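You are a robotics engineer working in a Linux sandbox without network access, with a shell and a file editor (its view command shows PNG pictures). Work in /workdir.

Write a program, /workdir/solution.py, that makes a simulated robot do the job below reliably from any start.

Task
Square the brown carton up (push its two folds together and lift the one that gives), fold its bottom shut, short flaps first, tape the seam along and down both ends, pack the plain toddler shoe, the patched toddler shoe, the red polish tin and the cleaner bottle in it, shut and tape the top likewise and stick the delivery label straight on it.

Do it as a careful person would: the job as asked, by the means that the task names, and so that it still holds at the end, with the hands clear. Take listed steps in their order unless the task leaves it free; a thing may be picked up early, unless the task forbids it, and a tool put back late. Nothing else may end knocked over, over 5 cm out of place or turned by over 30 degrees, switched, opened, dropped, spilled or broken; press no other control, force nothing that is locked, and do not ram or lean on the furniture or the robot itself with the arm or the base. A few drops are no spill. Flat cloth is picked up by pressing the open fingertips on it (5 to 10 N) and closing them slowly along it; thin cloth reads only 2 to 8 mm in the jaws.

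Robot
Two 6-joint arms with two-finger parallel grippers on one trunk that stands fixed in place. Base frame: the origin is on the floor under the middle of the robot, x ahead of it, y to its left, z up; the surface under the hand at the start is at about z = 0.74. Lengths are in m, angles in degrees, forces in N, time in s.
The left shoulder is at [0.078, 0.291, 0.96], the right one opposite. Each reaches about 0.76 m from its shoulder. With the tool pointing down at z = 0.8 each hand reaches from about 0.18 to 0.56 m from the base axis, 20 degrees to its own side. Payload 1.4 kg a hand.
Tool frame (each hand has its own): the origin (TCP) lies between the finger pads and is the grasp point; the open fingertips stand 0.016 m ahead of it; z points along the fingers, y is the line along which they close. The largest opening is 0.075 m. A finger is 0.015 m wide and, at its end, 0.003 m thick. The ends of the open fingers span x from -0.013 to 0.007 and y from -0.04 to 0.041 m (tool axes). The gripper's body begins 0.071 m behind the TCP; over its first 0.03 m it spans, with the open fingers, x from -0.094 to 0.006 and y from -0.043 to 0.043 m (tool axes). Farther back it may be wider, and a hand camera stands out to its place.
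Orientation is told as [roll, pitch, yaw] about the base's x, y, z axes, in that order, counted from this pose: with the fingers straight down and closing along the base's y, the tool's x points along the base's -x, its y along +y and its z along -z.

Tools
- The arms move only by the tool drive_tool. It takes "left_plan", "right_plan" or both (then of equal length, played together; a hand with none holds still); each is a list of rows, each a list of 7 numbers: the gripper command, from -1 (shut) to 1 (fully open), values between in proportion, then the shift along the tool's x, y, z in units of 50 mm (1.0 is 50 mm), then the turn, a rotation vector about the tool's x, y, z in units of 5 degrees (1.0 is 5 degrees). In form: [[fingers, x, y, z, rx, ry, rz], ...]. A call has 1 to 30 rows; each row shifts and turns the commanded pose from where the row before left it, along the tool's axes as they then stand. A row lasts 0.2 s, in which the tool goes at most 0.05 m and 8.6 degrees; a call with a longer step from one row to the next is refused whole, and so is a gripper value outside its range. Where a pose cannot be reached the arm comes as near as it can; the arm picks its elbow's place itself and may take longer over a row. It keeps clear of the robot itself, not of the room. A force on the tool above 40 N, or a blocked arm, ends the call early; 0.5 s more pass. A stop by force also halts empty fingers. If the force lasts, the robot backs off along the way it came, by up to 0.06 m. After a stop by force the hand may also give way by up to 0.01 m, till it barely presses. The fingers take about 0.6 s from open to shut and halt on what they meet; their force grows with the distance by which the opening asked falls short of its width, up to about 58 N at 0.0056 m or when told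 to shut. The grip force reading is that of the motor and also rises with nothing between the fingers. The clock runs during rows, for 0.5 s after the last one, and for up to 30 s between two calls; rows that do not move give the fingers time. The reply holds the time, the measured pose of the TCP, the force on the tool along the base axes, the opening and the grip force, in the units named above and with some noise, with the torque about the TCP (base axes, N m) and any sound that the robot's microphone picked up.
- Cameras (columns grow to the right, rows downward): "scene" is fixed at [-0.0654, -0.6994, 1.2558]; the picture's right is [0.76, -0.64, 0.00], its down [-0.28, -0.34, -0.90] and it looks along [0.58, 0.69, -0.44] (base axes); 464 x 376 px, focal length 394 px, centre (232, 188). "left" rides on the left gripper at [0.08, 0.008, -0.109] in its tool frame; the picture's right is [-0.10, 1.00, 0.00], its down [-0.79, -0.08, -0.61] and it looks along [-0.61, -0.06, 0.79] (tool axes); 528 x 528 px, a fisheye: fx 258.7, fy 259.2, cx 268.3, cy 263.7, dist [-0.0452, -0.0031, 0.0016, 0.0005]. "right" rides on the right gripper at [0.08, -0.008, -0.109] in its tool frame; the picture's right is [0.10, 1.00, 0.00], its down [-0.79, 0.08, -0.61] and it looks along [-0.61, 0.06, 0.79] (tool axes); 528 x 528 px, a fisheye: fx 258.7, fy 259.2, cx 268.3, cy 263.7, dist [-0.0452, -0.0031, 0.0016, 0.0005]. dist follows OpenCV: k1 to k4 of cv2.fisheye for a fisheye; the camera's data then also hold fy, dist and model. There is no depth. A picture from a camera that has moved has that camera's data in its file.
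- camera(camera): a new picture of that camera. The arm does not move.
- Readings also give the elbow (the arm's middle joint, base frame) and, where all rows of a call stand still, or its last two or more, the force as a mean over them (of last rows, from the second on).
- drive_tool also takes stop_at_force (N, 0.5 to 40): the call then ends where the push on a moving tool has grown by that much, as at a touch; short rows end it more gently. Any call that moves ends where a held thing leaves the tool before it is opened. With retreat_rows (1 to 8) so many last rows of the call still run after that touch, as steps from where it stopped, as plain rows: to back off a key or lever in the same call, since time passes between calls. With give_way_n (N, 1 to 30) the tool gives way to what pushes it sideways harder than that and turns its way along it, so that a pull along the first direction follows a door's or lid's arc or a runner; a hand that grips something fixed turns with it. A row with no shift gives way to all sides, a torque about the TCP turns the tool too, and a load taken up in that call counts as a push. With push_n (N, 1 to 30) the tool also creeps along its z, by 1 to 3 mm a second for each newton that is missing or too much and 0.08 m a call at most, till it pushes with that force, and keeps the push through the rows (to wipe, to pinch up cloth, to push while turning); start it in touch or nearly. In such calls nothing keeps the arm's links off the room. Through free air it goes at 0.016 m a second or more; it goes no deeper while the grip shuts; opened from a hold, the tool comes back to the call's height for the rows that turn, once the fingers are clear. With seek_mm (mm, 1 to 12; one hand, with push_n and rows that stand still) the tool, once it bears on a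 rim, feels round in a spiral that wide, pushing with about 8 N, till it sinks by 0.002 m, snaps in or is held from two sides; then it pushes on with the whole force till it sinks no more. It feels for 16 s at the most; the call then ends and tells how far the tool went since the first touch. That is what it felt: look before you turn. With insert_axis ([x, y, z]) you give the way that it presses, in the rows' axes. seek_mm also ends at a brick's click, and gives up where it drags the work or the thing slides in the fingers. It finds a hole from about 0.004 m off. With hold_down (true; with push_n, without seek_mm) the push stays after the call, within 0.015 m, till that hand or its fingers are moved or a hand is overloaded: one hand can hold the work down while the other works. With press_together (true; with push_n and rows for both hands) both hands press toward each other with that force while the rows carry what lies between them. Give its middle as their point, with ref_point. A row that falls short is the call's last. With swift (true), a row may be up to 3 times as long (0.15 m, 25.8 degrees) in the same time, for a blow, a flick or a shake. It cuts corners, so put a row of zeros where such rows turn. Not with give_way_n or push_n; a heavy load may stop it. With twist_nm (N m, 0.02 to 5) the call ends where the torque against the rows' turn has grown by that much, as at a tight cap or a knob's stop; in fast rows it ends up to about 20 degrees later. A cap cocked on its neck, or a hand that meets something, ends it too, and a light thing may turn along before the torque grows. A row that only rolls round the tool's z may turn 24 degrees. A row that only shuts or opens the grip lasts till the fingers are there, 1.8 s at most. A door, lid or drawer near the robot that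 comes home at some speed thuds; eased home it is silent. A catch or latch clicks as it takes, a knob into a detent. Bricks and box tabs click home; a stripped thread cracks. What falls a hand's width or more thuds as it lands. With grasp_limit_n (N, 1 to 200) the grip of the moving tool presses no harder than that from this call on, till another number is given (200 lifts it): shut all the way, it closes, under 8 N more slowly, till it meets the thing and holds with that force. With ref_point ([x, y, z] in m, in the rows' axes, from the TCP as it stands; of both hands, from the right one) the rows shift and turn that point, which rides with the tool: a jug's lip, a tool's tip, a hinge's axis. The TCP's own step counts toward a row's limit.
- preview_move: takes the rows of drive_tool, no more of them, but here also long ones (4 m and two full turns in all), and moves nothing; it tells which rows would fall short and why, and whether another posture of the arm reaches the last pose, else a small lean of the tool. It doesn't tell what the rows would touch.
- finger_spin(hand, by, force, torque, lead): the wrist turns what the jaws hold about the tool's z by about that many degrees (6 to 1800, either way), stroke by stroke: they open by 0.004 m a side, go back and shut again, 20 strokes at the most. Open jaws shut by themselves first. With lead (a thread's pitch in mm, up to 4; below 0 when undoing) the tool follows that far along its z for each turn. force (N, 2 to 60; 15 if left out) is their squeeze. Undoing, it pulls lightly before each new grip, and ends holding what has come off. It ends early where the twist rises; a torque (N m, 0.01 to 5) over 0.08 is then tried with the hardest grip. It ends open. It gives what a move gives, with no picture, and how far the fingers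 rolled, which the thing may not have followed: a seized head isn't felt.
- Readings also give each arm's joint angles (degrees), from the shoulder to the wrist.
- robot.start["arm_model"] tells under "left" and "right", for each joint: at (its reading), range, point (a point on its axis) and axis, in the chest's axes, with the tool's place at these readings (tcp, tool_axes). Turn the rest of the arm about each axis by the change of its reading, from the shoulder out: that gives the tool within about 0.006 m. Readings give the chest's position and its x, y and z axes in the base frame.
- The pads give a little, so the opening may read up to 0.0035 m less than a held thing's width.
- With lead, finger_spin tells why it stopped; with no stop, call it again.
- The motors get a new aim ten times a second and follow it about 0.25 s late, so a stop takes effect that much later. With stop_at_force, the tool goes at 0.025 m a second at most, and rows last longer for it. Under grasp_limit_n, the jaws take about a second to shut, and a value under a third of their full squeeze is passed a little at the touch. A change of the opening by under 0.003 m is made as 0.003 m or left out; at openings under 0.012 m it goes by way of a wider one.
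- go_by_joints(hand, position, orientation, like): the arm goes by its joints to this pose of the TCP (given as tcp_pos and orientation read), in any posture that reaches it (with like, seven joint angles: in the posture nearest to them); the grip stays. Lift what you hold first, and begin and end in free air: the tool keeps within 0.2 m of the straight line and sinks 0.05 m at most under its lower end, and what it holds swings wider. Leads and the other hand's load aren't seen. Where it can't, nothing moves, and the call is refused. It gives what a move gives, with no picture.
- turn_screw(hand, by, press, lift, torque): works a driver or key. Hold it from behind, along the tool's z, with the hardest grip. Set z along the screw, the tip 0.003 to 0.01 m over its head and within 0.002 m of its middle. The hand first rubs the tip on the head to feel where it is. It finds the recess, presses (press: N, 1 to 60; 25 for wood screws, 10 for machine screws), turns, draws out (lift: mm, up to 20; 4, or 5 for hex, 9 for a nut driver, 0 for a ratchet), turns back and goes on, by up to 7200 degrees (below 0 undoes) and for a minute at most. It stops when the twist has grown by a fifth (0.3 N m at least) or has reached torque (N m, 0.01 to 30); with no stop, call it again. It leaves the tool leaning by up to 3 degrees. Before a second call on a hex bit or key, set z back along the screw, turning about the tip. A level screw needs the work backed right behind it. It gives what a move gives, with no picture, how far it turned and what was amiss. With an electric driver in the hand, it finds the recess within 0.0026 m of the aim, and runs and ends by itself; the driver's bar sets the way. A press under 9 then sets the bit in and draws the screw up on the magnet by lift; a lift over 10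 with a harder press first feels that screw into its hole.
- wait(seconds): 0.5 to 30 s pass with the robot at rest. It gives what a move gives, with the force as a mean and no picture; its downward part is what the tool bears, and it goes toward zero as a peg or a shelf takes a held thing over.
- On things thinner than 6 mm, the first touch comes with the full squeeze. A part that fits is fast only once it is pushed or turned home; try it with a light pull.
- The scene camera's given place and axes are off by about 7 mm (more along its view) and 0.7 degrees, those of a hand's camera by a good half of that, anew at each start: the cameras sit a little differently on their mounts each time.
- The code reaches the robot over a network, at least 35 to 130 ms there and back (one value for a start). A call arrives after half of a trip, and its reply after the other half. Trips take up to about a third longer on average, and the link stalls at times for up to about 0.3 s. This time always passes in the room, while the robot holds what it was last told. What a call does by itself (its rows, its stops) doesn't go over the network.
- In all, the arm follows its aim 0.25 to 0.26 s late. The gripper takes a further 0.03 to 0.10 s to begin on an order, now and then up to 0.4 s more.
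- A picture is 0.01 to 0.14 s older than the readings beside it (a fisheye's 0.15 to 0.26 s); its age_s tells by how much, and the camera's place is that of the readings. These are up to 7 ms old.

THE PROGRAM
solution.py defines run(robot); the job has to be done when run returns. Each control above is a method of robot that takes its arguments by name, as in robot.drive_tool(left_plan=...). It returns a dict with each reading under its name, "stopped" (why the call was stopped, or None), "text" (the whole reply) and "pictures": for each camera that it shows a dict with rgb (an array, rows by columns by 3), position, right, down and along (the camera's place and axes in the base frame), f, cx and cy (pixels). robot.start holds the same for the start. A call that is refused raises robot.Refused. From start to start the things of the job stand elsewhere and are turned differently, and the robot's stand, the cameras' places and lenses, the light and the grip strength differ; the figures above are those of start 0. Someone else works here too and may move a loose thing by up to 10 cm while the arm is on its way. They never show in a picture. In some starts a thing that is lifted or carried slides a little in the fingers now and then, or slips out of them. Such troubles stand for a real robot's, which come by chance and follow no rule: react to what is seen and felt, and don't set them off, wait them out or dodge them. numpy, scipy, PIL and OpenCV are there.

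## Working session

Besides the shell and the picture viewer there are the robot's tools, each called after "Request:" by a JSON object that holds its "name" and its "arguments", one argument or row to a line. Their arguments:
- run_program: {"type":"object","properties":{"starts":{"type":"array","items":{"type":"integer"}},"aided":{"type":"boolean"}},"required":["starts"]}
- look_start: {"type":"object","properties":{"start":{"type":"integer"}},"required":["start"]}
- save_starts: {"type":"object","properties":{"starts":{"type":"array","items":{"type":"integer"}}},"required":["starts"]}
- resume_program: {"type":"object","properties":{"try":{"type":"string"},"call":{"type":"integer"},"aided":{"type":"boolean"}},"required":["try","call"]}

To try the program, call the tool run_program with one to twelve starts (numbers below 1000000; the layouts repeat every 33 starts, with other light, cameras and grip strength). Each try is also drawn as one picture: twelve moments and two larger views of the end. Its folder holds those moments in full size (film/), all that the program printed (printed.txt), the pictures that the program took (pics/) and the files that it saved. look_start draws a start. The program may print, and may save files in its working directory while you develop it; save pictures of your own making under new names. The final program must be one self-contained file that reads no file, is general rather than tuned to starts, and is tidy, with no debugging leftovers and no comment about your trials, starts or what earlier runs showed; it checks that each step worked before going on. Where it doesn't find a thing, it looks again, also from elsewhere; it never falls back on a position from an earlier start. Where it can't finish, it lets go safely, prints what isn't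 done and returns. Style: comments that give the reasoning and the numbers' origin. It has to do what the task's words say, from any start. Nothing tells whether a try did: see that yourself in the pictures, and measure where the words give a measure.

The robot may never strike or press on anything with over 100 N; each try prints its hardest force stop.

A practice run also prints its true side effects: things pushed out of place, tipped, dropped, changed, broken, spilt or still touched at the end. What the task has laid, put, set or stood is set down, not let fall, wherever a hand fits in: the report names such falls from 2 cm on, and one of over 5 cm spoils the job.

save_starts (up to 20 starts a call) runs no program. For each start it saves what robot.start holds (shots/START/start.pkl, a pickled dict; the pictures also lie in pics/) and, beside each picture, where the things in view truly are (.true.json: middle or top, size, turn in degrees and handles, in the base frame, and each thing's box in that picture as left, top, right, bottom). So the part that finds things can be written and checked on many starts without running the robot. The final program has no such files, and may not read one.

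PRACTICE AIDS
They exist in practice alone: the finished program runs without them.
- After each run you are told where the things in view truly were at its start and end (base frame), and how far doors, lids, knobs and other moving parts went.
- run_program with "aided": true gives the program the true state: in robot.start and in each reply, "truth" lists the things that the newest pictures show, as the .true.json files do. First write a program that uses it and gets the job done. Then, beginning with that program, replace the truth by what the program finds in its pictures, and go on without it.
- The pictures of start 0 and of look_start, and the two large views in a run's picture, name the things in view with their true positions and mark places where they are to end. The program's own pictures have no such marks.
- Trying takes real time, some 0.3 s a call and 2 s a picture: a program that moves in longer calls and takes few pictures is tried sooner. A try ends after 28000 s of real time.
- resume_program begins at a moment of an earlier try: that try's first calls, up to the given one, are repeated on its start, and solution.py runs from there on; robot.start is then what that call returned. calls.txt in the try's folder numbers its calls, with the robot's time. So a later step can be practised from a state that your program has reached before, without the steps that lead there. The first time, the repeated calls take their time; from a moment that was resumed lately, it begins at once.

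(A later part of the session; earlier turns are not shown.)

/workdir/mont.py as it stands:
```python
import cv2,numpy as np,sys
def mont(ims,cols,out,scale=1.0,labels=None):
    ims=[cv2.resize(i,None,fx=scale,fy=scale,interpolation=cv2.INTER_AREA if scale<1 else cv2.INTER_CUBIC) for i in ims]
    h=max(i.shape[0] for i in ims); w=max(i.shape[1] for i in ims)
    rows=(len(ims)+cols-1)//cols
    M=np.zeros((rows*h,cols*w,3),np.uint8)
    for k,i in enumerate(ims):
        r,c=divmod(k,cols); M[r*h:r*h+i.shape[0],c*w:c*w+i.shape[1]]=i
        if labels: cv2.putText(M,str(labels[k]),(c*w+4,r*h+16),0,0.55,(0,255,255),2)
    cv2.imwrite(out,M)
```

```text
truly, at the end (base frame, m): brown carton middle [0.489, -0.055, 0.797], turned -48.0 degrees; delivery label middle [0.39, -0.136, 0.855], turned -137.0 degrees; brown carton back top flap middle [0.388, -0.138, 0.853], turned to 90.1 degrees (shut 90.0, open 0.0); brown carton right top flap middle [0.477, -0.169, 0.848], turned to 91.2 degrees (shut 90.0, open 0.0); brown carton back wall middle [0.356, -0.167, 0.797], turned to 87.9 degrees (shut 90.0, open 0.0); brown carton front top flap middle [0.457, -0.084, 0.853], turned to 90.2 degrees (shut 90.0, open 0.0); brown carton right wall middle [0.504, -0.202, 0.797], turned to 92.1 degrees (shut 90.0, open 0.0); brown carton left top flap middle [0.369, -0.054, 0.849], turned to 90.0 degrees (shut 90.0, open 0.0)
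truly, parts that move: brown carton left bottom flap turns from 90 (shut) to 0 (open) degrees: 0 at the start, 0 to 150.7 on the way, 89.7 at the end; brown carton front bottom flap turns from 90 (shut) to 0 (open) degrees: 0 at the start, -1.9 to 90.3 on the way, 90 at the end; brown carton back bottom flap turns from 90 (shut) to 0 (open) degrees: 0 at the start, -10.5 to 90.3 on the way, 90 at the end; brown carton left wall turns from 90 (shut) to 0 (open) degrees: 2 at the start, 2 to 135 on the way, 92.1 at the end; brown carton right bottom flap turns from 90 (shut) to 0 (open) degrees: -0 at the start, -0 to 146.2 on the way, 89.7 at the end; brown carton back wall turns from 90 (shut) to 0 (open) degrees: 178 at the start, 45 to 178 on the way, 87.9 at the end; brown carton right wall turns from 90 (shut) to 0 (open) degrees: 2 at the start, 2 to 135 on the way, 92.1 at the end; brown carton left top flap turns from 90 (shut) to 0 (open) degrees: 0 at the start, 0 to 145.6 on the way, 90 at the end

start 94: the program ran to its end; ended at 1273 s after 677 calls; force stops 0; side effects: none; picture: runs/119_start94/film.png
truly, at the start (base frame, m): plain toddler shoe middle [0.364, 0.226, 0.761], turned -142.0 degrees; brown carton inside top [0.433, -0.147, 0.828], turned -95.0 degrees; patched toddler shoe middle [0.35, 0.074, 0.761], turned 74.0 degrees; red polish tin middle [0.509, 0.031, 0.752], turned 54.0 degrees; cleaner bottle middle [0.616, 0.0, 0.784], turned -15.0 degrees; delivery label middle [0.565, 0.185, 0.815], turned -90.0 degrees; brown carton front bottom flap middle [0.384, -0.142, 0.742], turned to 0.0 degrees (shut 90.0, open 0.0); brown carton left bottom flap middle [0.391, -0.107, 0.749], turned to 0.0 degrees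 (shut 90.0, open 0.0); brown carton back bottom flap middle [0.369, -0.311, 0.752], turned to 0.0 degrees (shut 90.0, open 0.0); brown carton right bottom flap middle [0.369, -0.347, 0.745], turned to -0.0 degrees (shut 90.0, open 0.0); brown carton left wall middle [0.486, -0.116, 0.749], turned to 2.0 degrees (shut 90.0, open 0.0); brown carton back wall middle [0.467, -0.32, 0.752], turned to 178.0 degrees (shut 90.0, open 0.0); brown carton right wall middle [0.464, -0.356, 0.745], turned to 2.0 degrees (shut 90.0, open 0.0); label feeder middle [0.591, 0.185, 0.777], turned -90.0 degrees; brown carton left top flap middle [0.58, -0.125, 0.749], turned to 0.0 degrees (shut 90.0, open 0.0); brown carton front top flap middle [0.581, -0.16, 0.742], turned to 0.0 degrees (shut 90.0, open 0.0)
truly, at the end (base frame, m): brown carton middle [0.484, -0.05, 0.797], turned -49.0 degrees; brown carton inside top [0.419, -0.107, 0.748], turned -49.0 degrees; delivery label middle [0.384, -0.13, 0.855], turned -139.0 degrees; brown carton back top flap middle [0.383, -0.132, 0.853], turned to 90.2 degrees (shut 90.0, open 0.0); brown carton right top flap middle [0.471, -0.163, 0.847], turned to 92.6 degrees (shut 90.0, open 0.0); brown carton back wall middle [0.35, -0.16, 0.797], turned to 88.0 degrees (shut 90.0, open 0.0); brown carton right wall middle [0.498, -0.196, 0.797], turned to 92.0 degrees (shut 90.0, open 0.0); brown carton front top flap middle [0.452, -0.078, 0.853], turned to 90.2 degrees (shut 90.0, open 0.0); brown carton left top flap middle [0.364, -0.047, 0.849], turned to 90.0 degrees (shut 90.0, open 0.0)
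truly, parts that move: brown carton front bottom flap turns from 90 (shut) to 0 (open) degrees: 0 at the start, -1.9 to 90.3 on the way, 90 at the end; brown carton left bottom flap turns from 90 (shut) to 0 (open) degrees: 0 at the start, 0 to 153.6 on the way, 89.7 at the end; brown carton back bottom flap turns from 90 (shut) to 0 (open) degrees: 0 at the start, -10.8 to 90.3 on the way, 90 at the end; brown carton right bottom flap turns from 90 (shut) to 0 (open) degrees: -0 at the start, -0 to 148.5 on the way, 89.7 at the end; brown carton left wall turns from 90 (shut) to 0 (open) degrees: 2 at the start, 2 to 135 on the way, 92 at the end; brown carton back wall turns from 90 (shut) to 0 (open) degrees: 178 at the start, 45 to 178 on the way, 88 at the end; brown carton right wall turns from 90 (shut) to 0 (open) degrees: 2 at the start, 2 to 135 on the way, 92 at the end; brown carton left top flap turns from 90 (shut) to 0 (open) degrees: 0 at the start, 0 to 144.4 on the way, 90 at the end

start 95: the program ran to its end; ended at 1252 s after 664 calls; force stops 0; side effects: none; picture: runs/119_start95/film.png
truly, at the start (base frame, m): brown carton middle [0.483, -0.136, 0.742], turned -74.0 degrees; plain toddler shoe middle [0.384, 0.288, 0.761], turned 82.0 degrees; brown carton inside top [0.435, -0.15, 0.828], turned -74.0 degrees; patched toddler shoe middle [0.37, 0.109, 0.761], turned -95.0 degrees; red polish tin middle [0.512, 0.077, 0.752], turned -62.0 degrees; cleaner bottle middle [0.688, 0.015, 0.784], turned -162.0 degrees; delivery label middle [0.557, 0.272, 0.815], turned -96.0 degrees; brown carton left bottom flap middle [0.382, -0.128, 0.749], turned to 0.0 degrees (shut 90.0, open 0.0); brown carton front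 bottom flap middle [0.388, -0.163, 0.742], turned to 0.0 degrees (shut 90.0, open 0.0); brown carton left wall middle [0.473, -0.102, 0.749], turned to 2.0 degrees (shut 90.0, open 0.0); brown carton back bottom flap middle [0.435, -0.326, 0.752], turned to 0.0 degrees (shut 90.0, open 0.0); brown carton right bottom flap middle [0.449, -0.359, 0.745], turned to -0.0 degrees (shut 90.0, open 0.0); brown carton back wall middle [0.53, -0.299, 0.752], turned to 178.0 degrees (shut 90.0, open 0.0); brown carton left top flap middle [0.565, -0.076, 0.749], turned to 0.0 degrees (shut 90.0, open 0.0); brown carton front top flap middle [0.578, -0.108, 0.742], turned to 0.0 degrees (shut 90.0, open 0.0); brown carton back top flap middle [0.625, -0.272, 0.752], turned to 0.0 degrees (shut 90.0, open 0.0)
truly, at the end (base frame, m): brown carton middle [0.497, -0.052, 0.797], turned -47.0 degrees; delivery label middle [0.4, -0.135, 0.855], turned -135.0 degrees; brown carton back top flap middle [0.397, -0.137, 0.853], turned to 90.2 degrees (shut 90.0, open 0.0); brown carton right top flap middle [0.486, -0.165, 0.848], turned to 91.6 degrees (shut 90.0, open 0.0); brown carton back wall middle [0.366, -0.166, 0.797], turned to 87.9 degrees (shut 90.0, open 0.0); brown carton front top flap middle [0.465, -0.081, 0.853], turned to 90.2 degrees (shut 90.0, open 0.0); brown carton right wall middle [0.515, -0.198, 0.797], turned to 92.1 degrees (shut 90.0, open 0.0)
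truly, parts that move: brown carton left bottom flap turns from 90 (shut) to 0 (open) degrees: 0 at the start, 0 to 153 on the way, 89.7 at the end; brown carton front bottom flap turns from 90 (shut) to 0 (open) degrees: 0 at the start, -2.1 to 90.3 on the way, 90 at the end; brown carton left wall turns from 90 (shut) to 0 (open) degrees: 2 at the start, 2 to 135 on the way, 92.1 at the end; brown carton back bottom flap turns from 90 (shut) to 0 (open) degrees: 0 at the start, -9.5 to 90.3 on the way, 90 at the end; brown carton right bottom flap turns from 90 (shut) to 0 (open) degrees: -0 at the start, -0 to 147.3 on the way, 89.7 at the end; brown carton back wall turns from 90 (shut) to 0 (open) degrees: 178 at the start, 45 to 178 on the way, 87.9 at the end; brown carton left top flap turns from 90 (shut) to 0 (open) degrees: 0 at the start, 0 to 145.1 on the way, 90 at the end; brown carton front top flap turns from 90 (shut) to 0 (open) degrees: 0 at the start, -10.3 to 90.3 on the way, 90.2 at the end

start 96: the program ran to its end; ended at 449 s after 284 calls; force stops 0; side effects: none; picture: runs/119_start96/film.png
truly, at the start (base frame, m): brown carton middle [0.49, -0.038, 0.742], turned -74.0 degrees; plain toddler shoe middle [0.471, 0.313, 0.761], turned -102.0 degrees; brown carton inside top [0.442, -0.052, 0.828], turned -74.0 degrees; patched toddler shoe middle [0.467, 0.16, 0.761], turned -98.0 degrees; red polish tin middle [0.675, 0.086, 0.752], turned -117.0 degrees; cleaner bottle middle [0.561, 0.399, 0.784], turned -156.0 degrees; delivery label middle [0.614, 0.29, 0.815], turned -85.0 degrees; brown carton right bottom flap middle [0.455, -0.261, 0.745], turned to -0.0 degrees (shut 90.0, open 0.0); brown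 carton back bottom flap middle [0.442, -0.228, 0.752], turned to 0.0 degrees (shut 90.0, open 0.0); red tape gun middle [0.592, -0.421, 0.769], turned 36.0 degrees; brown carton right wall middle [0.547, -0.235, 0.745], turned to 2.0 degrees (shut 90.0, open 0.0); brown carton back wall middle [0.537, -0.201, 0.752], turned to 178.0 degrees (shut 90.0, open 0.0); cone of thread middle [0.575, -0.66, 0.796], turned -90.0 degrees
truly, at the end (base frame, m): brown carton middle [0.392, -0.252, 0.881], turned -80.0 degrees; plain toddler shoe middle [0.471, 0.313, 0.761], turned -102.0 degrees; brown carton inside top [0.477, -0.236, 0.931], turned -80.0 degrees; patched toddler shoe middle [0.467, 0.16, 0.761], turned -98.0 degrees; red polish tin middle [0.675, 0.086, 0.752], turned -117.0 degrees; cleaner bottle middle [0.561, 0.399, 0.784], turned -156.0 degrees; delivery label middle [0.614, 0.29, 0.815], turned -85.0 degrees; brown carton front bottom flap middle [0.391, -0.252, 0.98], turned to -1.4 degrees (shut 90.0, open 0.0); brown carton right bottom flap middle [0.494, -0.32, 0.95], turned to 67.0 degrees (shut 90.0, open 0.0); brown carton back bottom flap middle [0.564, -0.227, 0.98], turned to -0.5 degrees (shut 90.0, open 0.0); brown carton left bottom flap middle [0.46, -0.144, 0.968], turned to 35.3 degrees (shut 90.0, open 0.0); brown carton right wall middle [0.5, -0.359, 0.881], turned to 87.6 degrees (shut 90.0, open 0.0); brown carton back wall middle [0.564, -0.227, 0.881], turned to 92.4 degrees (shut 90.0, open 0.0); brown carton left wall middle [0.456, -0.12, 0.881], turned to 87.6 degrees (shut 90.0, open 0.0); brown carton front top flap middle [0.392, -0.252, 0.783], turned to -0.1 degrees (shut 90.0, open 0.0); brown carton right top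 flap middle [0.5, -0.359, 0.787], turned to 0.1 degrees (shut 90.0, open 0.0)
truly, parts that move: brown carton right bottom flap turns from 90 (shut) to 0 (open) degrees: -0 at the start, -0 to 127.2 on the way, 67 at the end; brown carton back bottom flap turns from 90 (shut) to 0 (open) degrees: 0 at the start, -10 to 1.6 on the way, -0.5 at the end; brown carton right wall turns from 90 (shut) to 0 (open) degrees: 2 at the start, 2 to 135 on the way, 87.6 at the end; brown carton back wall turns from 90 (shut) to 0 (open) degrees: 178 at the start, 45 to 178 on the way, 92.4 at the end; brown carton left wall turns from 90 (shut) to 0 (open) degrees: 2 at the start, 2 to 135 on the way, 87.6 at the end; brown carton left bottom flap turns from 90 (shut) to 0 (open) degrees: 0 at the start, 0 to 67.2 on the way, 35.3 at the end; brown carton left top flap turns from 90 (shut) to 0 (open) degrees: 0 at the start, 0 to 0 on the way, -0 at the end; brown carton front bottom flap turns from 90 (shut) to 0 (open) degrees: 0 at the start, -1.5 to 8.1 on the way, -1.4 at the end
Trying to stand it bottom up: a move was stopped: a row fell short
Trying to fold the short bottom flaps: the short flaps jam
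Trying to fold the short bottom flaps: the short flaps jam
Trying to fold the short bottom flaps: no way is found to reach the short flaps
Trying to fold the short bottom flaps: no way is found to reach the short flaps
Trying to fold the short bottom flaps: no way is found to reach the short flaps
Trying to fold the short bottom flaps: no way is found to reach the short flaps
Not done: fold the short bottom flaps; bring it between the hands; have the tape gun ready; fold the long bottom flaps; tape the bottom; put the tape gun aside again; tip the carton over; stand it upright; pack the plain shoe; pack the patched shoe; pack the tin; pack the bottle; bring the carton between the hands; fold the short top flaps; set it straight again; have the tape gun ready again; fold the long top flaps; tape the top; put the tape gun down; stick the label on; see that the label lies straight

start 97: the program ran to its end; ended at 1361 s after 699 calls; force stops 0; side effects: none; picture: runs/119_start97/film.png
truly, at the start (base frame, m): brown carton middle [0.311, -0.137, 0.742], turned -71.0 degrees; plain toddler shoe middle [0.294, 0.234, 0.761], turned 50.0 degrees; brown carton inside top [0.264, -0.153, 0.828], turned -71.0 degrees; patched toddler shoe middle [0.328, 0.074, 0.761], turned -92.0 degrees; red polish tin middle [0.499, -0.016, 0.752], turned 160.0 degrees; cleaner bottle middle [0.596, 0.079, 0.784], turned -68.0 degrees; delivery label middle [0.458, 0.184, 0.815], turned -94.0 degrees; brown carton left wall middle [0.299, -0.104, 0.749], turned to 2.0 degrees (shut 90.0, open 0.0); brown carton left bottom flap middle [0.21, -0.135, 0.749], turned to 0.0 degrees (shut 90.0, open 0.0); brown carton front bottom flap middle [0.218,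 -0.169, 0.742], turned to 0.0 degrees (shut 90.0, open 0.0); brown carton left top flap middle [0.389, -0.073, 0.749], turned to 0.0 degrees (shut 90.0, open 0.0); brown carton front top flap middle [0.404, -0.105, 0.742], turned to 0.0 degrees (shut 90.0, open 0.0); brown carton back wall middle [0.366, -0.298, 0.752], turned to 178.0 degrees (shut 90.0, open 0.0); brown carton back bottom flap middle [0.273, -0.33, 0.752], turned to 0.0 degrees (shut 90.0, open 0.0); brown carton back top flap middle [0.46, -0.265, 0.752], turned to 0.0 degrees (shut 90.0, open 0.0); brown carton right wall middle [0.378, -0.331, 0.745], turned to 2.0 degrees (shut 90.0, open 0.0)
truly, at the end (base frame, m): brown carton middle [0.491, -0.058, 0.797], turned -49.0 degrees; delivery label middle [0.387, -0.138, 0.855], turned -141.0 degrees; brown carton back top flap middle [0.388, -0.138, 0.853], turned to 90.3 degrees (shut 90.0, open 0.0); brown carton right top flap middle [0.475, -0.17, 0.848], turned to 91.2 degrees (shut 90.0, open 0.0); brown carton back wall middle [0.355, -0.166, 0.797], turned to 87.9 degrees (shut 90.0, open 0.0); brown carton right wall middle [0.502, -0.204, 0.797], turned to 92.1 degrees (shut 90.0, open 0.0); brown carton front top flap middle [0.458, -0.086, 0.853], turned to 90.2 degrees (shut 90.0, open 0.0); label feeder middle [0.484, 0.182, 0.777], turned -94.0 degrees
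truly, parts that move: brown carton left wall turns from 90 (shut) to 0 (open) degrees: 2 at the start, 2 to 135 on the way, 92.1 at the end; brown carton left bottom flap turns from 90 (shut) to 0 (open) degrees: 0 at the start, 0 to 152 on the way, 89.7 at the end; brown carton front bottom flap turns from 90 (shut) to 0 (open) degrees: 0 at the start, -1.8 to 90.3 on the way, 90 at the end; brown carton left top flap turns from 90 (shut) to 0 (open) degrees: 0 at the start, 0 to 145.2 on the way, 90 at the end; brown carton front top flap turns from 90 (shut) to 0 (open) degrees: 0 at the start, -10.4 to 90.3 on the way, 90.2 at the end; brown carton back wall turns from 90 (shut) to 0 (open) degrees: 178 at the start, 45 to 178 on the way, 87.9 at the end; brown carton back bottom flap turns from 90 (shut) to 0 (open) degrees: 0 at the start, -10.3 to 90.3 on the way, 90 at the end; brown carton back top flap turns from 90 (shut) to 0 (open) degrees: 0 at the start, -9.2 to 90.3 on the way, 90.3 at the end

start 98: the program ran to its end; ended at 1274 s after 689 calls; force stops 0; side effects: none; picture: runs/119_start98/film.png
truly, at the start (base frame, m): plain toddler shoe middle [0.311, 0.214, 0.761], turned -81.0 degrees; brown carton inside top [0.428, -0.154, 0.828], turned -93.0 degrees; patched toddler shoe middle [0.344, 0.099, 0.761], turned -91.0 degrees; red polish tin middle [0.515, 0.06, 0.752], turned -111.0 degrees; cleaner bottle middle [0.615, 0.015, 0.784], turned -71.0 degrees; delivery label middle [0.524, 0.23, 0.815], turned -57.0 degrees; brown carton left bottom flap middle [0.385, -0.117, 0.749], turned to 0.0 degrees (shut 90.0, open 0.0); brown carton front bottom flap middle [0.379, -0.152, 0.742], turned to 0.0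 degrees (shut 90.0, open 0.0); brown carton left wall middle [0.48, -0.122, 0.749], turned to 2.0 degrees (shut 90.0, open 0.0); brown carton back bottom flap middle [0.37, -0.321, 0.752], turned to 0.0 degrees (shut 90.0, open 0.0); brown carton right bottom flap middle [0.372, -0.357, 0.745], turned to -0.0 degrees (shut 90.0, open 0.0); label feeder middle [0.546, 0.244, 0.777], turned -57.0 degrees; brown carton back wall middle [0.469, -0.326, 0.752], turned to 178.0 degrees (shut 90.0, open 0.0); brown carton left top flap middle [0.575, -0.127, 0.749], turned to 0.0 degrees (shut 90.0, open 0.0); brown carton front top flap middle [0.577, -0.162, 0.742], turned to 0.0 degrees (shut 90.0, open 0.0); brown carton right wall middle [0.467, -0.362, 0.745], turned to 2.0 degrees (shut 90.0, open 0.0)
truly, at the end (base frame, m): brown carton middle [0.488, -0.051, 0.797], turned -48.0 degrees; delivery label middle [0.386, -0.134, 0.855], turned -140.0 degrees; brown carton back top flap middle [0.387, -0.133, 0.853], turned to 90.2 degrees (shut 90.0, open 0.0); brown carton right top flap middle [0.475, -0.164, 0.847], turned to 92.4 degrees (shut 90.0, open 0.0); brown carton back wall middle [0.354, -0.162, 0.797], turned to 87.9 degrees (shut 90.0, open 0.0); brown carton right wall middle [0.503, -0.197, 0.797], turned to 92.1 degrees (shut 90.0, open 0.0); brown carton front top flap middle [0.456, -0.08, 0.853], turned to 90.3 degrees (shut 90.0, open 0.0); label feeder middle [0.546, 0.244, 0.777], turned -57.0 degrees; brown carton left top flap middle [0.367, -0.049, 0.849], turned to 90.0 degrees (shut 90.0, open 0.0)
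truly, parts that move: brown carton left bottom flap turns from 90 (shut) to 0 (open) degrees: 0 at the start, 0 to 152.6 on the way, 89.7 at the end; brown carton front bottom flap turns from 90 (shut) to 0 (open) degrees: 0 at the start, -2.2 to 90.3 on the way, 90 at the end; brown carton left wall turns from 90 (shut) to 0 (open) degrees: 2 at the start, 2 to 135 on the way, 92.1 at the end; brown carton back bottom flap turns from 90 (shut) to 0 (open) degrees: 0 at the start, -10.2 to 90.3 on the way, 90 at the end; brown carton right bottom flap turns from 90 (shut) to 0 (open) degrees: -0 at the start, -0 to 145.2 on the way, 89.7 at the end; brown carton back wall turns from 90 (shut) to 0 (open) degrees: 178 at the start, 45 to 178 on the way, 87.9 at the end; brown carton left top flap turns from 90 (shut) to 0 (open) degrees: 0 at the start, 0 to 145.6 on the way, 90 at the end; brown carton front top flap turns from 90 (shut) to 0 (open) degrees: 0 at the start, -10.6 to 90.3 on the way, 90.3 at the end

start 118: the program ran to its end; ended at 1218 s after 638 calls; force stops 0; side effects: none; picture: runs/119_start118/film.png
truly, at the start (base frame, m): brown carton middle [0.379, -0.086, 0.742], turned -111.0 degrees; plain toddler shoe middle [0.267, 0.332, 0.761], turned 79.0 degrees; brown carton inside top [0.332, -0.068, 0.828], turned -111.0 degrees; patched toddler shoe middle [0.261, 0.137, 0.761], turned 74.0 degrees; red polish tin middle [0.422, 0.126, 0.752], turned -95.0 degrees; cleaner bottle middle [0.611, 0.121, 0.784], turned -178.0 degrees; delivery label middle [0.408, 0.26, 0.815], turned -75.0 degrees; label feeder middle [0.433, 0.266, 0.777], turned -75.0 degrees; brown carton left bottom flap middle [0.303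, -0.019, 0.749], turned to 0.0 degrees (shut 90.0, open 0.0); brown carton front bottom flap middle [0.287, -0.05, 0.742], turned to 0.0 degrees (shut 90.0, open 0.0); brown carton left wall middle [0.391, -0.053, 0.749], turned to 2.0 degrees (shut 90.0, open 0.0); brown carton back bottom flap middle [0.225, -0.208, 0.752], turned to 0.0 degrees (shut 90.0, open 0.0); brown carton back wall middle [0.317, -0.244, 0.752], turned to 178.0 degrees (shut 90.0, open 0.0); brown carton right bottom flap middle [0.216, -0.242, 0.745], turned to -0.0 degrees (shut 90.0, open 0.0); brown carton left top flap middle [0.48, -0.088, 0.749], turned to 0.0 degrees (shut 90.0, open 0.0); brown carton front top flap middle [0.471, -0.122, 0.742], turned to 0.0 degrees (shut 90.0, open 0.0)
truly, at the end (base frame, m): brown carton middle [0.498, -0.058, 0.797], turned -49.0 degrees; delivery label middle [0.393, -0.136, 0.855], turned -140.0 degrees; brown carton back top flap middle [0.395, -0.138, 0.853], turned to 90.2 degrees (shut 90.0, open 0.0); brown carton right top flap middle [0.482, -0.171, 0.848], turned to 91.6 degrees (shut 90.0, open 0.0); label feeder middle [0.433, 0.266, 0.777], turned -75.0 degrees; brown carton back wall middle [0.362, -0.166, 0.797], turned to 87.9 degrees (shut 90.0, open 0.0); brown carton right wall middle [0.509, -0.204, 0.797], turned to 92.1 degrees (shut 90.0, open 0.0); brown carton front top flap middle [0.465, -0.086, 0.853], turned to 90.2 degrees (shut 90.0, open 0.0)
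truly, parts that move: brown carton left bottom flap turns from 90 (shut) to 0 (open) degrees: 0 at the start, 0 to 154.1 on the way, 89.7 at the end; brown carton front bottom flap turns from 90 (shut) to 0 (open) degrees: 0 at the start, -2.1 to 90.3 on the way, 90.2 at the end; brown carton left wall turns from 90 (shut) to 0 (open) degrees: 2 at the start, 2 to 135 on the way, 92.1 at the end; brown carton back bottom flap turns from 90 (shut) to 0 (open) degrees: 0 at the start, -10.2 to 90.3 on the way, 90 at the end; brown carton back wall turns from 90 (shut) to 0 (open) degrees: 178 at the start, 45 to 178 on the way, 87.9 at the end; brown carton right bottom flap turns from 90 (shut) to 0 (open) degrees: -0 at the start, -0 to 145.8 on the way, 89.7 at the end; brown carton left top flap turns from 90 (shut) to 0 (open) degrees: 0 at the start, 0 to 145.8 on the way, 90 at the end; brown carton front top flap turns from 90 (shut) to 0 (open) degrees: 0 at the start, -10.9 to 90.3 on the way, 90.2 at the end

start 112: the program ran to its end; ended at 530 s after 374 calls; force stops 0; side effects: none; picture: runs/119_start112/film.png
truly, at the start (base frame, m): brown carton middle [0.405, -0.21, 0.742], turned -74.0 degrees; plain toddler shoe middle [0.334, 0.185, 0.761], turned 31.0 degrees; brown carton inside top [0.357, -0.224, 0.828], turned -74.0 degrees; patched toddler shoe middle [0.286, 0.026, 0.761], turned 81.0 degrees; red polish tin middle [0.417, -0.013, 0.752], turned -92.0 degrees; cleaner bottle middle [0.495, 0.037, 0.784], turned -173.0 degrees; delivery label middle [0.499, 0.145, 0.815], turned -74.0 degrees; brown carton left bottom flap middle [0.304, -0.202, 0.749], turned to 0.0 degrees (shut 90.0, open 0.0);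 brown carton front bottom flap middle [0.31, -0.237, 0.742], turned to 0.0 degrees (shut 90.0, open 0.0); brown carton left wall middle [0.396, -0.176, 0.749], turned to 2.0 degrees (shut 90.0, open 0.0); brown carton back bottom flap middle [0.355, -0.4, 0.752], turned to 0.0 degrees (shut 90.0, open 0.0); brown carton back wall middle [0.451, -0.374, 0.752], turned to 178.0 degrees (shut 90.0, open 0.0); brown carton right bottom flap middle [0.369, -0.433, 0.745], turned to -0.0 degrees (shut 90.0, open 0.0); brown carton left top flap middle [0.487, -0.151, 0.749], turned to 0.0 degrees (shut 90.0, open 0.0); brown carton front top flap middle [0.5, -0.184, 0.742], turned to 0.0 degrees (shut 90.0, open 0.0); brown carton right wall middle [0.46, -0.408, 0.745], turned to 2.0 degrees (shut 90.0, open 0.0)
truly, at the end (base frame, m): brown carton middle [0.405, -0.21, 0.742], turned -74.0 degrees; plain toddler shoe middle [0.334, 0.185, 0.761], turned 31.0 degrees; brown carton inside top [0.357, -0.224, 0.828], turned -74.0 degrees; patched toddler shoe middle [0.286, 0.026, 0.761], turned 81.0 degrees; red polish tin middle [0.417, -0.013, 0.752], turned -92.0 degrees; cleaner bottle middle [0.495, 0.037, 0.784], turned -173.0 degrees; delivery label middle [0.499, 0.145, 0.815], turned -74.0 degrees; brown carton back bottom flap middle [0.355, -0.4, 0.752], turned to 0.0 degrees (shut 90.0, open 0.0); brown carton back wall middle [0.451, -0.374, 0.752], turned to 178.0 degrees (shut 90.0, open 0.0); brown carton right bottom flap middle [0.369, -0.433, 0.745], turned to -0.0 degrees (shut 90.0, open 0.0); brown carton right wall middle [0.46, -0.408, 0.745], turned to 2.0 degrees (shut 90.0, open 0.0); label feeder middle [0.524, 0.152, 0.777], turned -74.0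 degrees
truly, parts that move: brown carton left bottom flap turns from 90 (shut) to 0 (open) degrees: 0 at the start, 0 to 0 on the way, 0 at the end; brown carton front bottom flap turns from 90 (shut) to 0 (open) degrees: 0 at the start, 0 to 0 on the way, 0 at the end; brown carton left wall turns from 90 (shut) to 0 (open) degrees: 2 at the start, 2 to 2 on the way, 2 at the end; brown carton back bottom flap turns from 90 (shut) to 0 (open) degrees: 0 at the start, 0 to 0 on the way, 0 at the end; brown carton back wall turns from 90 (shut) to 0 (open) degrees: 178 at the start, 178 to 178 on the way, 178 at the end; brown carton right bottom flap turns from 90 (shut) to 0 (open) degrees: -0 at the start, -0 to -0 on the way, -0 at the end; brown carton left top flap turns from 90 (shut) to 0 (open) degrees: 0 at the start, 0 to 0 on the way, 0 at the end; brown carton front top flap turns from 90 (shut) to 0 (open) degrees: 0 at the start, 0 to 0 on the way, 0 at the end
Trying to look round: too few marks on the table to calibrate by
Trying to look round: too few marks on the table to calibrate by
Trying to look round: too few marks on the table to calibrate by
Trying to look round: too few marks on the table to calibrate by
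Trying to look round: too few marks on the table to calibrate by
Trying to look round: too few marks on the table to calibrate by
Not done: look round; put the tape gun aside; put the goods aside; slide the flat carton into reach; square the carton up; stand it bottom up; fold the short bottom flaps; bring it between the hands; have the tape gun ready; fold the long bottom flaps; tape the bottom; put the tape gun aside again; tip the carton over; stand it upright; pack the plain shoe; pack the patched shoe; pack the tin; pack the bottle; bring the carton between the hands; fold the short top flaps; set it straight again; have the tape gun ready again; fold the long top flaps; tape the top; put the tape gun down; stick the label on; see that the label lies straight

start 102: the program ran to its end; ended at 1350 s after 723 calls; force stops 0; side effects: none; picture: runs/119_start102/film.png
truly, at the start (base frame, m): brown carton middle [0.362, -0.032, 0.742], turned -62.0 degrees; plain toddler shoe middle [0.4, 0.362, 0.761], turned 168.0 degrees; brown carton inside top [0.318, -0.054, 0.828], turned -62.0 degrees; patched toddler shoe middle [0.335, 0.174, 0.761], turned -91.0 degrees; red polish tin middle [0.54, 0.156, 0.752], turned -107.0 degrees; cleaner bottle middle [0.636, 0.057, 0.784], turned 96.0 degrees; delivery label middle [0.498, 0.285, 0.815], turned -96.0 degrees; brown carton left bottom flap middle [0.262, -0.044, 0.749], turned to 0.0 degrees (shut 90.0, open 0.0); brown carton front bottom flap middle [0.275, -0.077, 0.742], turned to 0.0 degrees (shut 90.0, open 0.0); brown carton left wall middle [0.346, 0.0, 0.749], turned to 2.0 degrees (shut 90.0, open 0.0); brown carton back bottom flap middle [0.353, -0.228, 0.752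], turned to 0.0 degrees (shut 90.0, open 0.0); brown carton left top flap middle [0.43, 0.044, 0.749], turned to 0.0 degrees (shut 90.0, open 0.0); brown carton back wall middle [0.441, -0.182, 0.752], turned to 178.0 degrees (shut 90.0, open 0.0); brown carton front top flap middle [0.45, 0.014, 0.742], turned to 0.0 degrees (shut 90.0, open 0.0); brown carton right bottom flap middle [0.373, -0.257, 0.745], turned to -0.0 degrees (shut 90.0, open 0.0); label feeder middle [0.523, 0.282, 0.777], turned -96.0 degrees
truly, at the end (base frame, m): brown carton middle [0.49, -0.061, 0.797], turned -49.0 degrees; delivery label middle [0.387, -0.143, 0.855], turned -141.0 degrees; brown carton back top flap middle [0.387, -0.142, 0.853], turned to 90.3 degrees (shut 90.0, open 0.0); brown carton right top flap middle [0.475, -0.174, 0.846], turned to 93.7 degrees (shut 90.0, open 0.0); brown carton back wall middle [0.354, -0.17, 0.797], turned to 87.9 degrees (shut 90.0, open 0.0); label feeder middle [0.523, 0.282, 0.777], turned -96.0 degrees; brown carton front top flap middle [0.457, -0.09, 0.853], turned to 90.2 degrees (shut 90.0, open 0.0); brown carton right wall middle [0.502, -0.208, 0.797], turned to 92.1 degrees (shut 90.0, open 0.0)
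truly, parts that move: brown carton left bottom flap turns from 90 (shut) to 0 (open) degrees: 0 at the start, 0 to 152.3 on the way, 89.9 at the end; brown carton front bottom flap turns from 90 (shut) to 0 (open) degrees: 0 at the start, -3.2 to 90.3 on the way, 90 at the end; brown carton left wall turns from 90 (shut) to 0 (open) degrees: 2 at the start, 2 to 135 on the way, 92.1 at the end; brown carton back bottom flap turns from 90 (shut) to 0 (open) degrees: 0 at the start, -9.8 to 90.3 on the way, 90 at the end; brown carton left top flap turns from 90 (shut) to 0 (open) degrees: 0 at the start, 0 to 145.7 on the way, 90 at the end; brown carton back wall turns from 90 (shut) to 0 (open) degrees: 178 at the start, 45 to 178 on the way, 87.9 at the end; brown carton front top flap turns from 90 (shut) to 0 (open) degrees: 0 at the start, -10.6 to 90.3 on the way, 90.2 at the end; brown carton right bottom flap turns from 90 (shut) to 0 (open) degrees: -0 at the start, -0 to 146.4 on the way, 89.8 at the end
Trying to pack the tin: no way is found to grip the tin
```

```bash
cd /workdir
python3 - <<'EOF'
import glob,cv2
from mont import *
fs=sorted(glob.glob('runs/119_start112/pics/*.png'))
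fs=[f for f in fs if 'scene' not in f][2:]
print(len(fs),[f[-13:-4] for f in fs[:22]])
sel=[fs[i] for i in (0,3,6,11,13,15)]
mont([cv2.imread(f) for f in sel],3,'v/m1.png',0.85,[f[-13:-4] for f in sel])
EOF
grep -vE '^#' runs/119_start112/log.txt | head -8 | cut -c1-250; grep -n "log(" fin/e_calib.py; cat t_cal.py | head -40
```

```text
126 ['/002_left', '004_right', '/010_left', '/014_left', '/017_left', '/021_left', '/025_left', '/029_left', '/032_left', '/036_left', '/040_left', '045_right', '049_right', '052_right', '056_right', '059_right', '063_right', '067_right', '071_right', '/074_left', '075_right', '/079_left']
== 0 look round  call 0 t0 cpu0
TROUBLE  too few marks on the table to calibrate by | calibrate < survey
== 0 look round  call 64 t92 cpu14
TROUBLE  too few marks on the table to calibrate by | calibrate < survey
== 0 look round  call 126 t180 cpu27
TROUBLE  too few marks on the table to calibrate by | calibrate < survey
== 0 look round  call 188 t268 cpu41
TROUBLE  too few marks on the table to calibrate by | calibrate < survey
13:    """log(red / green) and log(blue / green) of each pixel: they hardly change with light and shade."""
14:    rgb = np.log(cv2.GaussianBlur(picture.rgb.astype(np.float32), (0, 0), 0.7) + 2)
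93:    log("calibrate", len(pairs), seen, "miss", np.median(abs(miss)).round(2), "play", np.sqrt(np.mean(x[36:] ** 2)).round(2), "errors", np.sqrt(np.mean(x[:36] ** 2)).round(2))
exec(open('off.py').read())
for s in (7,13,15,19,21,31):
    out,truth,st=survey(s); t=time.time()
    rd=lambda r,h: Pose(r[h+'_tcp_pos'],from_rpy(r[h+'_orientation']))
    mounts={h: rd(st,h).inverse()@Picture(st['pictures'][h]).pose for h in HANDS}
    shots=[(h,joints_for(h,rd(r,h)),Picture(d)) for h,d,r,_ in [(h,st['pictures'][h],st,0) for h in HANDS]+[o for i,o in enumerate(out[:18]) if i not in (8,17)]]
    arms=calibrate(shots,mounts); print(s,round(time.time()-t,1))
    pickle.dump(([(h,q,p.pose.p,p.pose.r) for h,q,p in shots],arms),open(f'v/cal{s}.pkl','wb'))
```

View /workdir/v/m1.png

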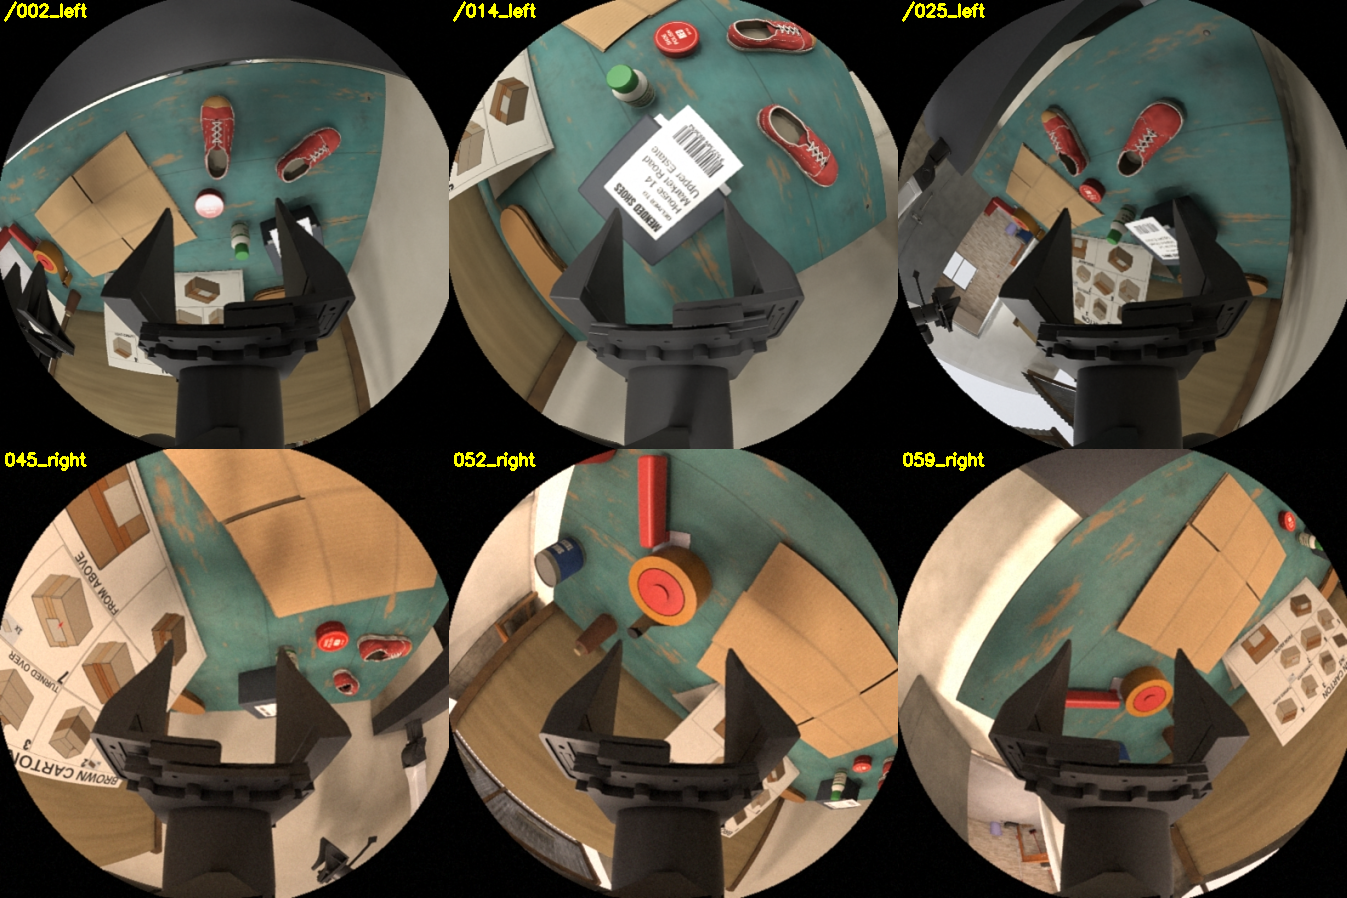

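```bash
cd /workdir && wc -l fin/* && cat fin/e_calib.py
```

```text
   211 fin/a_kin.py
    29 fin/b_cam.py
    57 fin/c_shape.py
   243 fin/d_rig.py
    96 fin/e_calib.py
   285 fin/f_see.py
   258 fin/g_scene.py
   260 fin/h_goods.py
   445 fin/i_carton.py
   344 fin/j_seal.py
   103 fin/k_job.py
  2331 total


MAP_X, MAP_Y = (0.08, 0.92), (-0.95, 0.6)  # the part of the table's plane that is looked at


def table_grid(step):
    """Places on the table's plane: rows run along x, columns along y."""
    x, y = np.meshgrid(np.arange(*MAP_X, step), np.arange(*MAP_Y, step), indexing="ij")
    return np.stack([x, y, np.full_like(x, TABLE_Z)], axis=-1)


def tints(picture):
    """log(red / green) and log(blue / green) of each pixel: they hardly change with light and shade."""
    rgb = np.log(cv2.GaussianBlur(picture.rgb.astype(np.float32), (0, 0), 0.7) + 2)
    return rgb[..., 0::2] - rgb[..., 1:2]


def is_teal(picture):
    """The table's paint, loosely: about 0.7 of red and 0.93 of blue to its green, whatever the colour cast."""
    tint = tints(picture)
    return (tint[..., 0] < -0.2) & (tint[..., 1] > -0.25) & (picture.rgb[..., 1] > 25)


def table_marks(picture):
    """The scuffs in the table's paint, seen as from straight above: their places and SIFT descriptors."""
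    grid = table_grid(0.001)
    paint = picture.sample(is_teal(picture).astype(np.uint8), grid)
    paint = cv2.erode(cv2.morphologyEx(paint, cv2.MORPH_CLOSE, np.ones((25, 25))), np.ones((15, 15)))
    paint &= np.linalg.norm(grid - picture.pose.p, axis=-1) < 0.6  # farther off, a scuff is a blur
    scuffs = np.clip((picture.sample(tints(picture)[..., 0], grid) + 0.8) * 200, 0, 255).astype(np.uint8)
    sift = cv2.SIFT_create(contrastThreshold=0.012, edgeThreshold=20)
    spots = list({k.pt: cv2.KeyPoint(*k.pt, k.size, 0, k.response, k.octave)
                  for k in sift.detect(scuffs, paint) if k.size < 16}.values())
    if len(spots) < 8:
        return None
    spots, looks = sift.compute(scuffs, spots)
    return grid[0, 0] + 0.001 * np.array([(k.pt[1], k.pt[0], 0) for k in spots]), looks


def shared_marks(pictures):
    """Marks that two pictures share: both pictures' numbers, and the ray to the mark in each camera's axes."""
    marks = [table_marks(picture) for picture in pictures]
    pairs, rays = [], []
    for i, j in itertools.combinations([i for i, m in enumerate(marks) if m], 2):
        unlike = spatial.distance.cdist(marks[i][1], marks[j][1])
        unlike[spatial.distance.cdist(marks[i][0], marks[j][0]) > 0.1] = 1e4  # 6 degrees at 0.4 m, twice over
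        best, second = np.sort(unlike, axis=1)[:, :2].T
        sure = (best < 0.8 * second) & (best < 250)
        a, b = marks[i][0][sure], marks[j][0][unlike.argmin(axis=1)[sure]]
        agree = cv2.findHomography(a[:, :2], b[:, :2], cv2.RANSAC, 0.002)[1] if len(a) >= 8 else None
        if agree is not None and agree.sum() >= 8:
            for k in np.random.default_rng(0).permutation(np.flatnonzero(agree))[:25]:
                pairs.append((i, j))
                rays.append((pictures[i].pose.local(a[k]), pictures[j].pose.local(b[k])))
    return np.array(pairs), np.array(rays)


def calibrate(shots, mounts):
    """Finds how both arms and their cameras truly lie, from pictures of the table, and returns them as Arms.

    A shot is (hand, joint readings, picture). The rays to a mark have to meet on the table. Each unknown is
    counted in its likely size; each picture may be off by 0.8 mm and 0.15 degrees of play in the gears.
    The pictures get their true poses.
    """
    pairs, rays = shared_marks([picture for _, _, picture in shots])
    seen = np.bincount(pairs.ravel().astype(int), minlength=len(shots))
    if min(sum(n > 0 for n, shot in zip(seen, shots) if shot[0] == h) for h in HANDS) < 5:
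        raise Trouble("too few marks on the table to calibrate by")
    sizes = np.vstack([Arm.LIKELY, Arm.LIKELY, np.tile(np.repeat((0.0008, 0.15), 3), (len(shots), 1))]).ravel()

    def model(x):
        x = (x * sizes).reshape(-1, 6)
        arms = {h: Arm(h, mounts[h], x[3 * i:3 * i + 3]) for i, h in enumerate(HANDS)}
        return arms, [nudged(arms[h].pose(q) @ arms[h].mount, play) for (h, q, _), play in zip(shots, x[6:])]

    def misses(x):
        poses = model(x)[1]
        eyes, axes = np.array([p.p for p in poses])[pairs], np.array([p.r for p in poses])[pairs]
        ways = np.einsum("...ij,...j", axes, rays)
        sights = ways * (TABLE_Z - eyes[..., 2:]) / ways[..., 2:]
        apart = (eyes + sights)[:, 0, :2] - (eyes + sights)[:, 1, :2]
        # A mark is good to 2 mrad, more on a slanting ray.
        return (apart / (0.002 * np.mean(np.sum(sights ** 2, axis=-1) / -sights[..., 2], axis=1))[:, None]).ravel()

    x = np.zeros(len(sizes))
    for turn, tolerance in enumerate((100, 20, 6, 3, 2, 2, 2, 2)):
        miss = misses(x)
        if turn in (0, 1, 4):
            slopes = np.column_stack([(misses(x + 0.01 * step) - miss) / 0.01 for step in np.eye(len(x))])
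        weighed = slopes.T / (1 + (miss / tolerance) ** 2)
        x = x - np.linalg.solve(weighed @ slopes + np.eye(len(x)), weighed @ miss + x)
    arms, poses = model(x)
    log("calibrate", len(pairs), seen, "miss", np.median(abs(miss)).round(2), "play", np.sqrt(np.mean(x[36:] ** 2)).round(2), "errors", np.sqrt(np.mean(x[:36] ** 2)).round(2))
    for (_, _, picture), pose in zip(shots, poses):
        picture.pose = pose
    return arms
```

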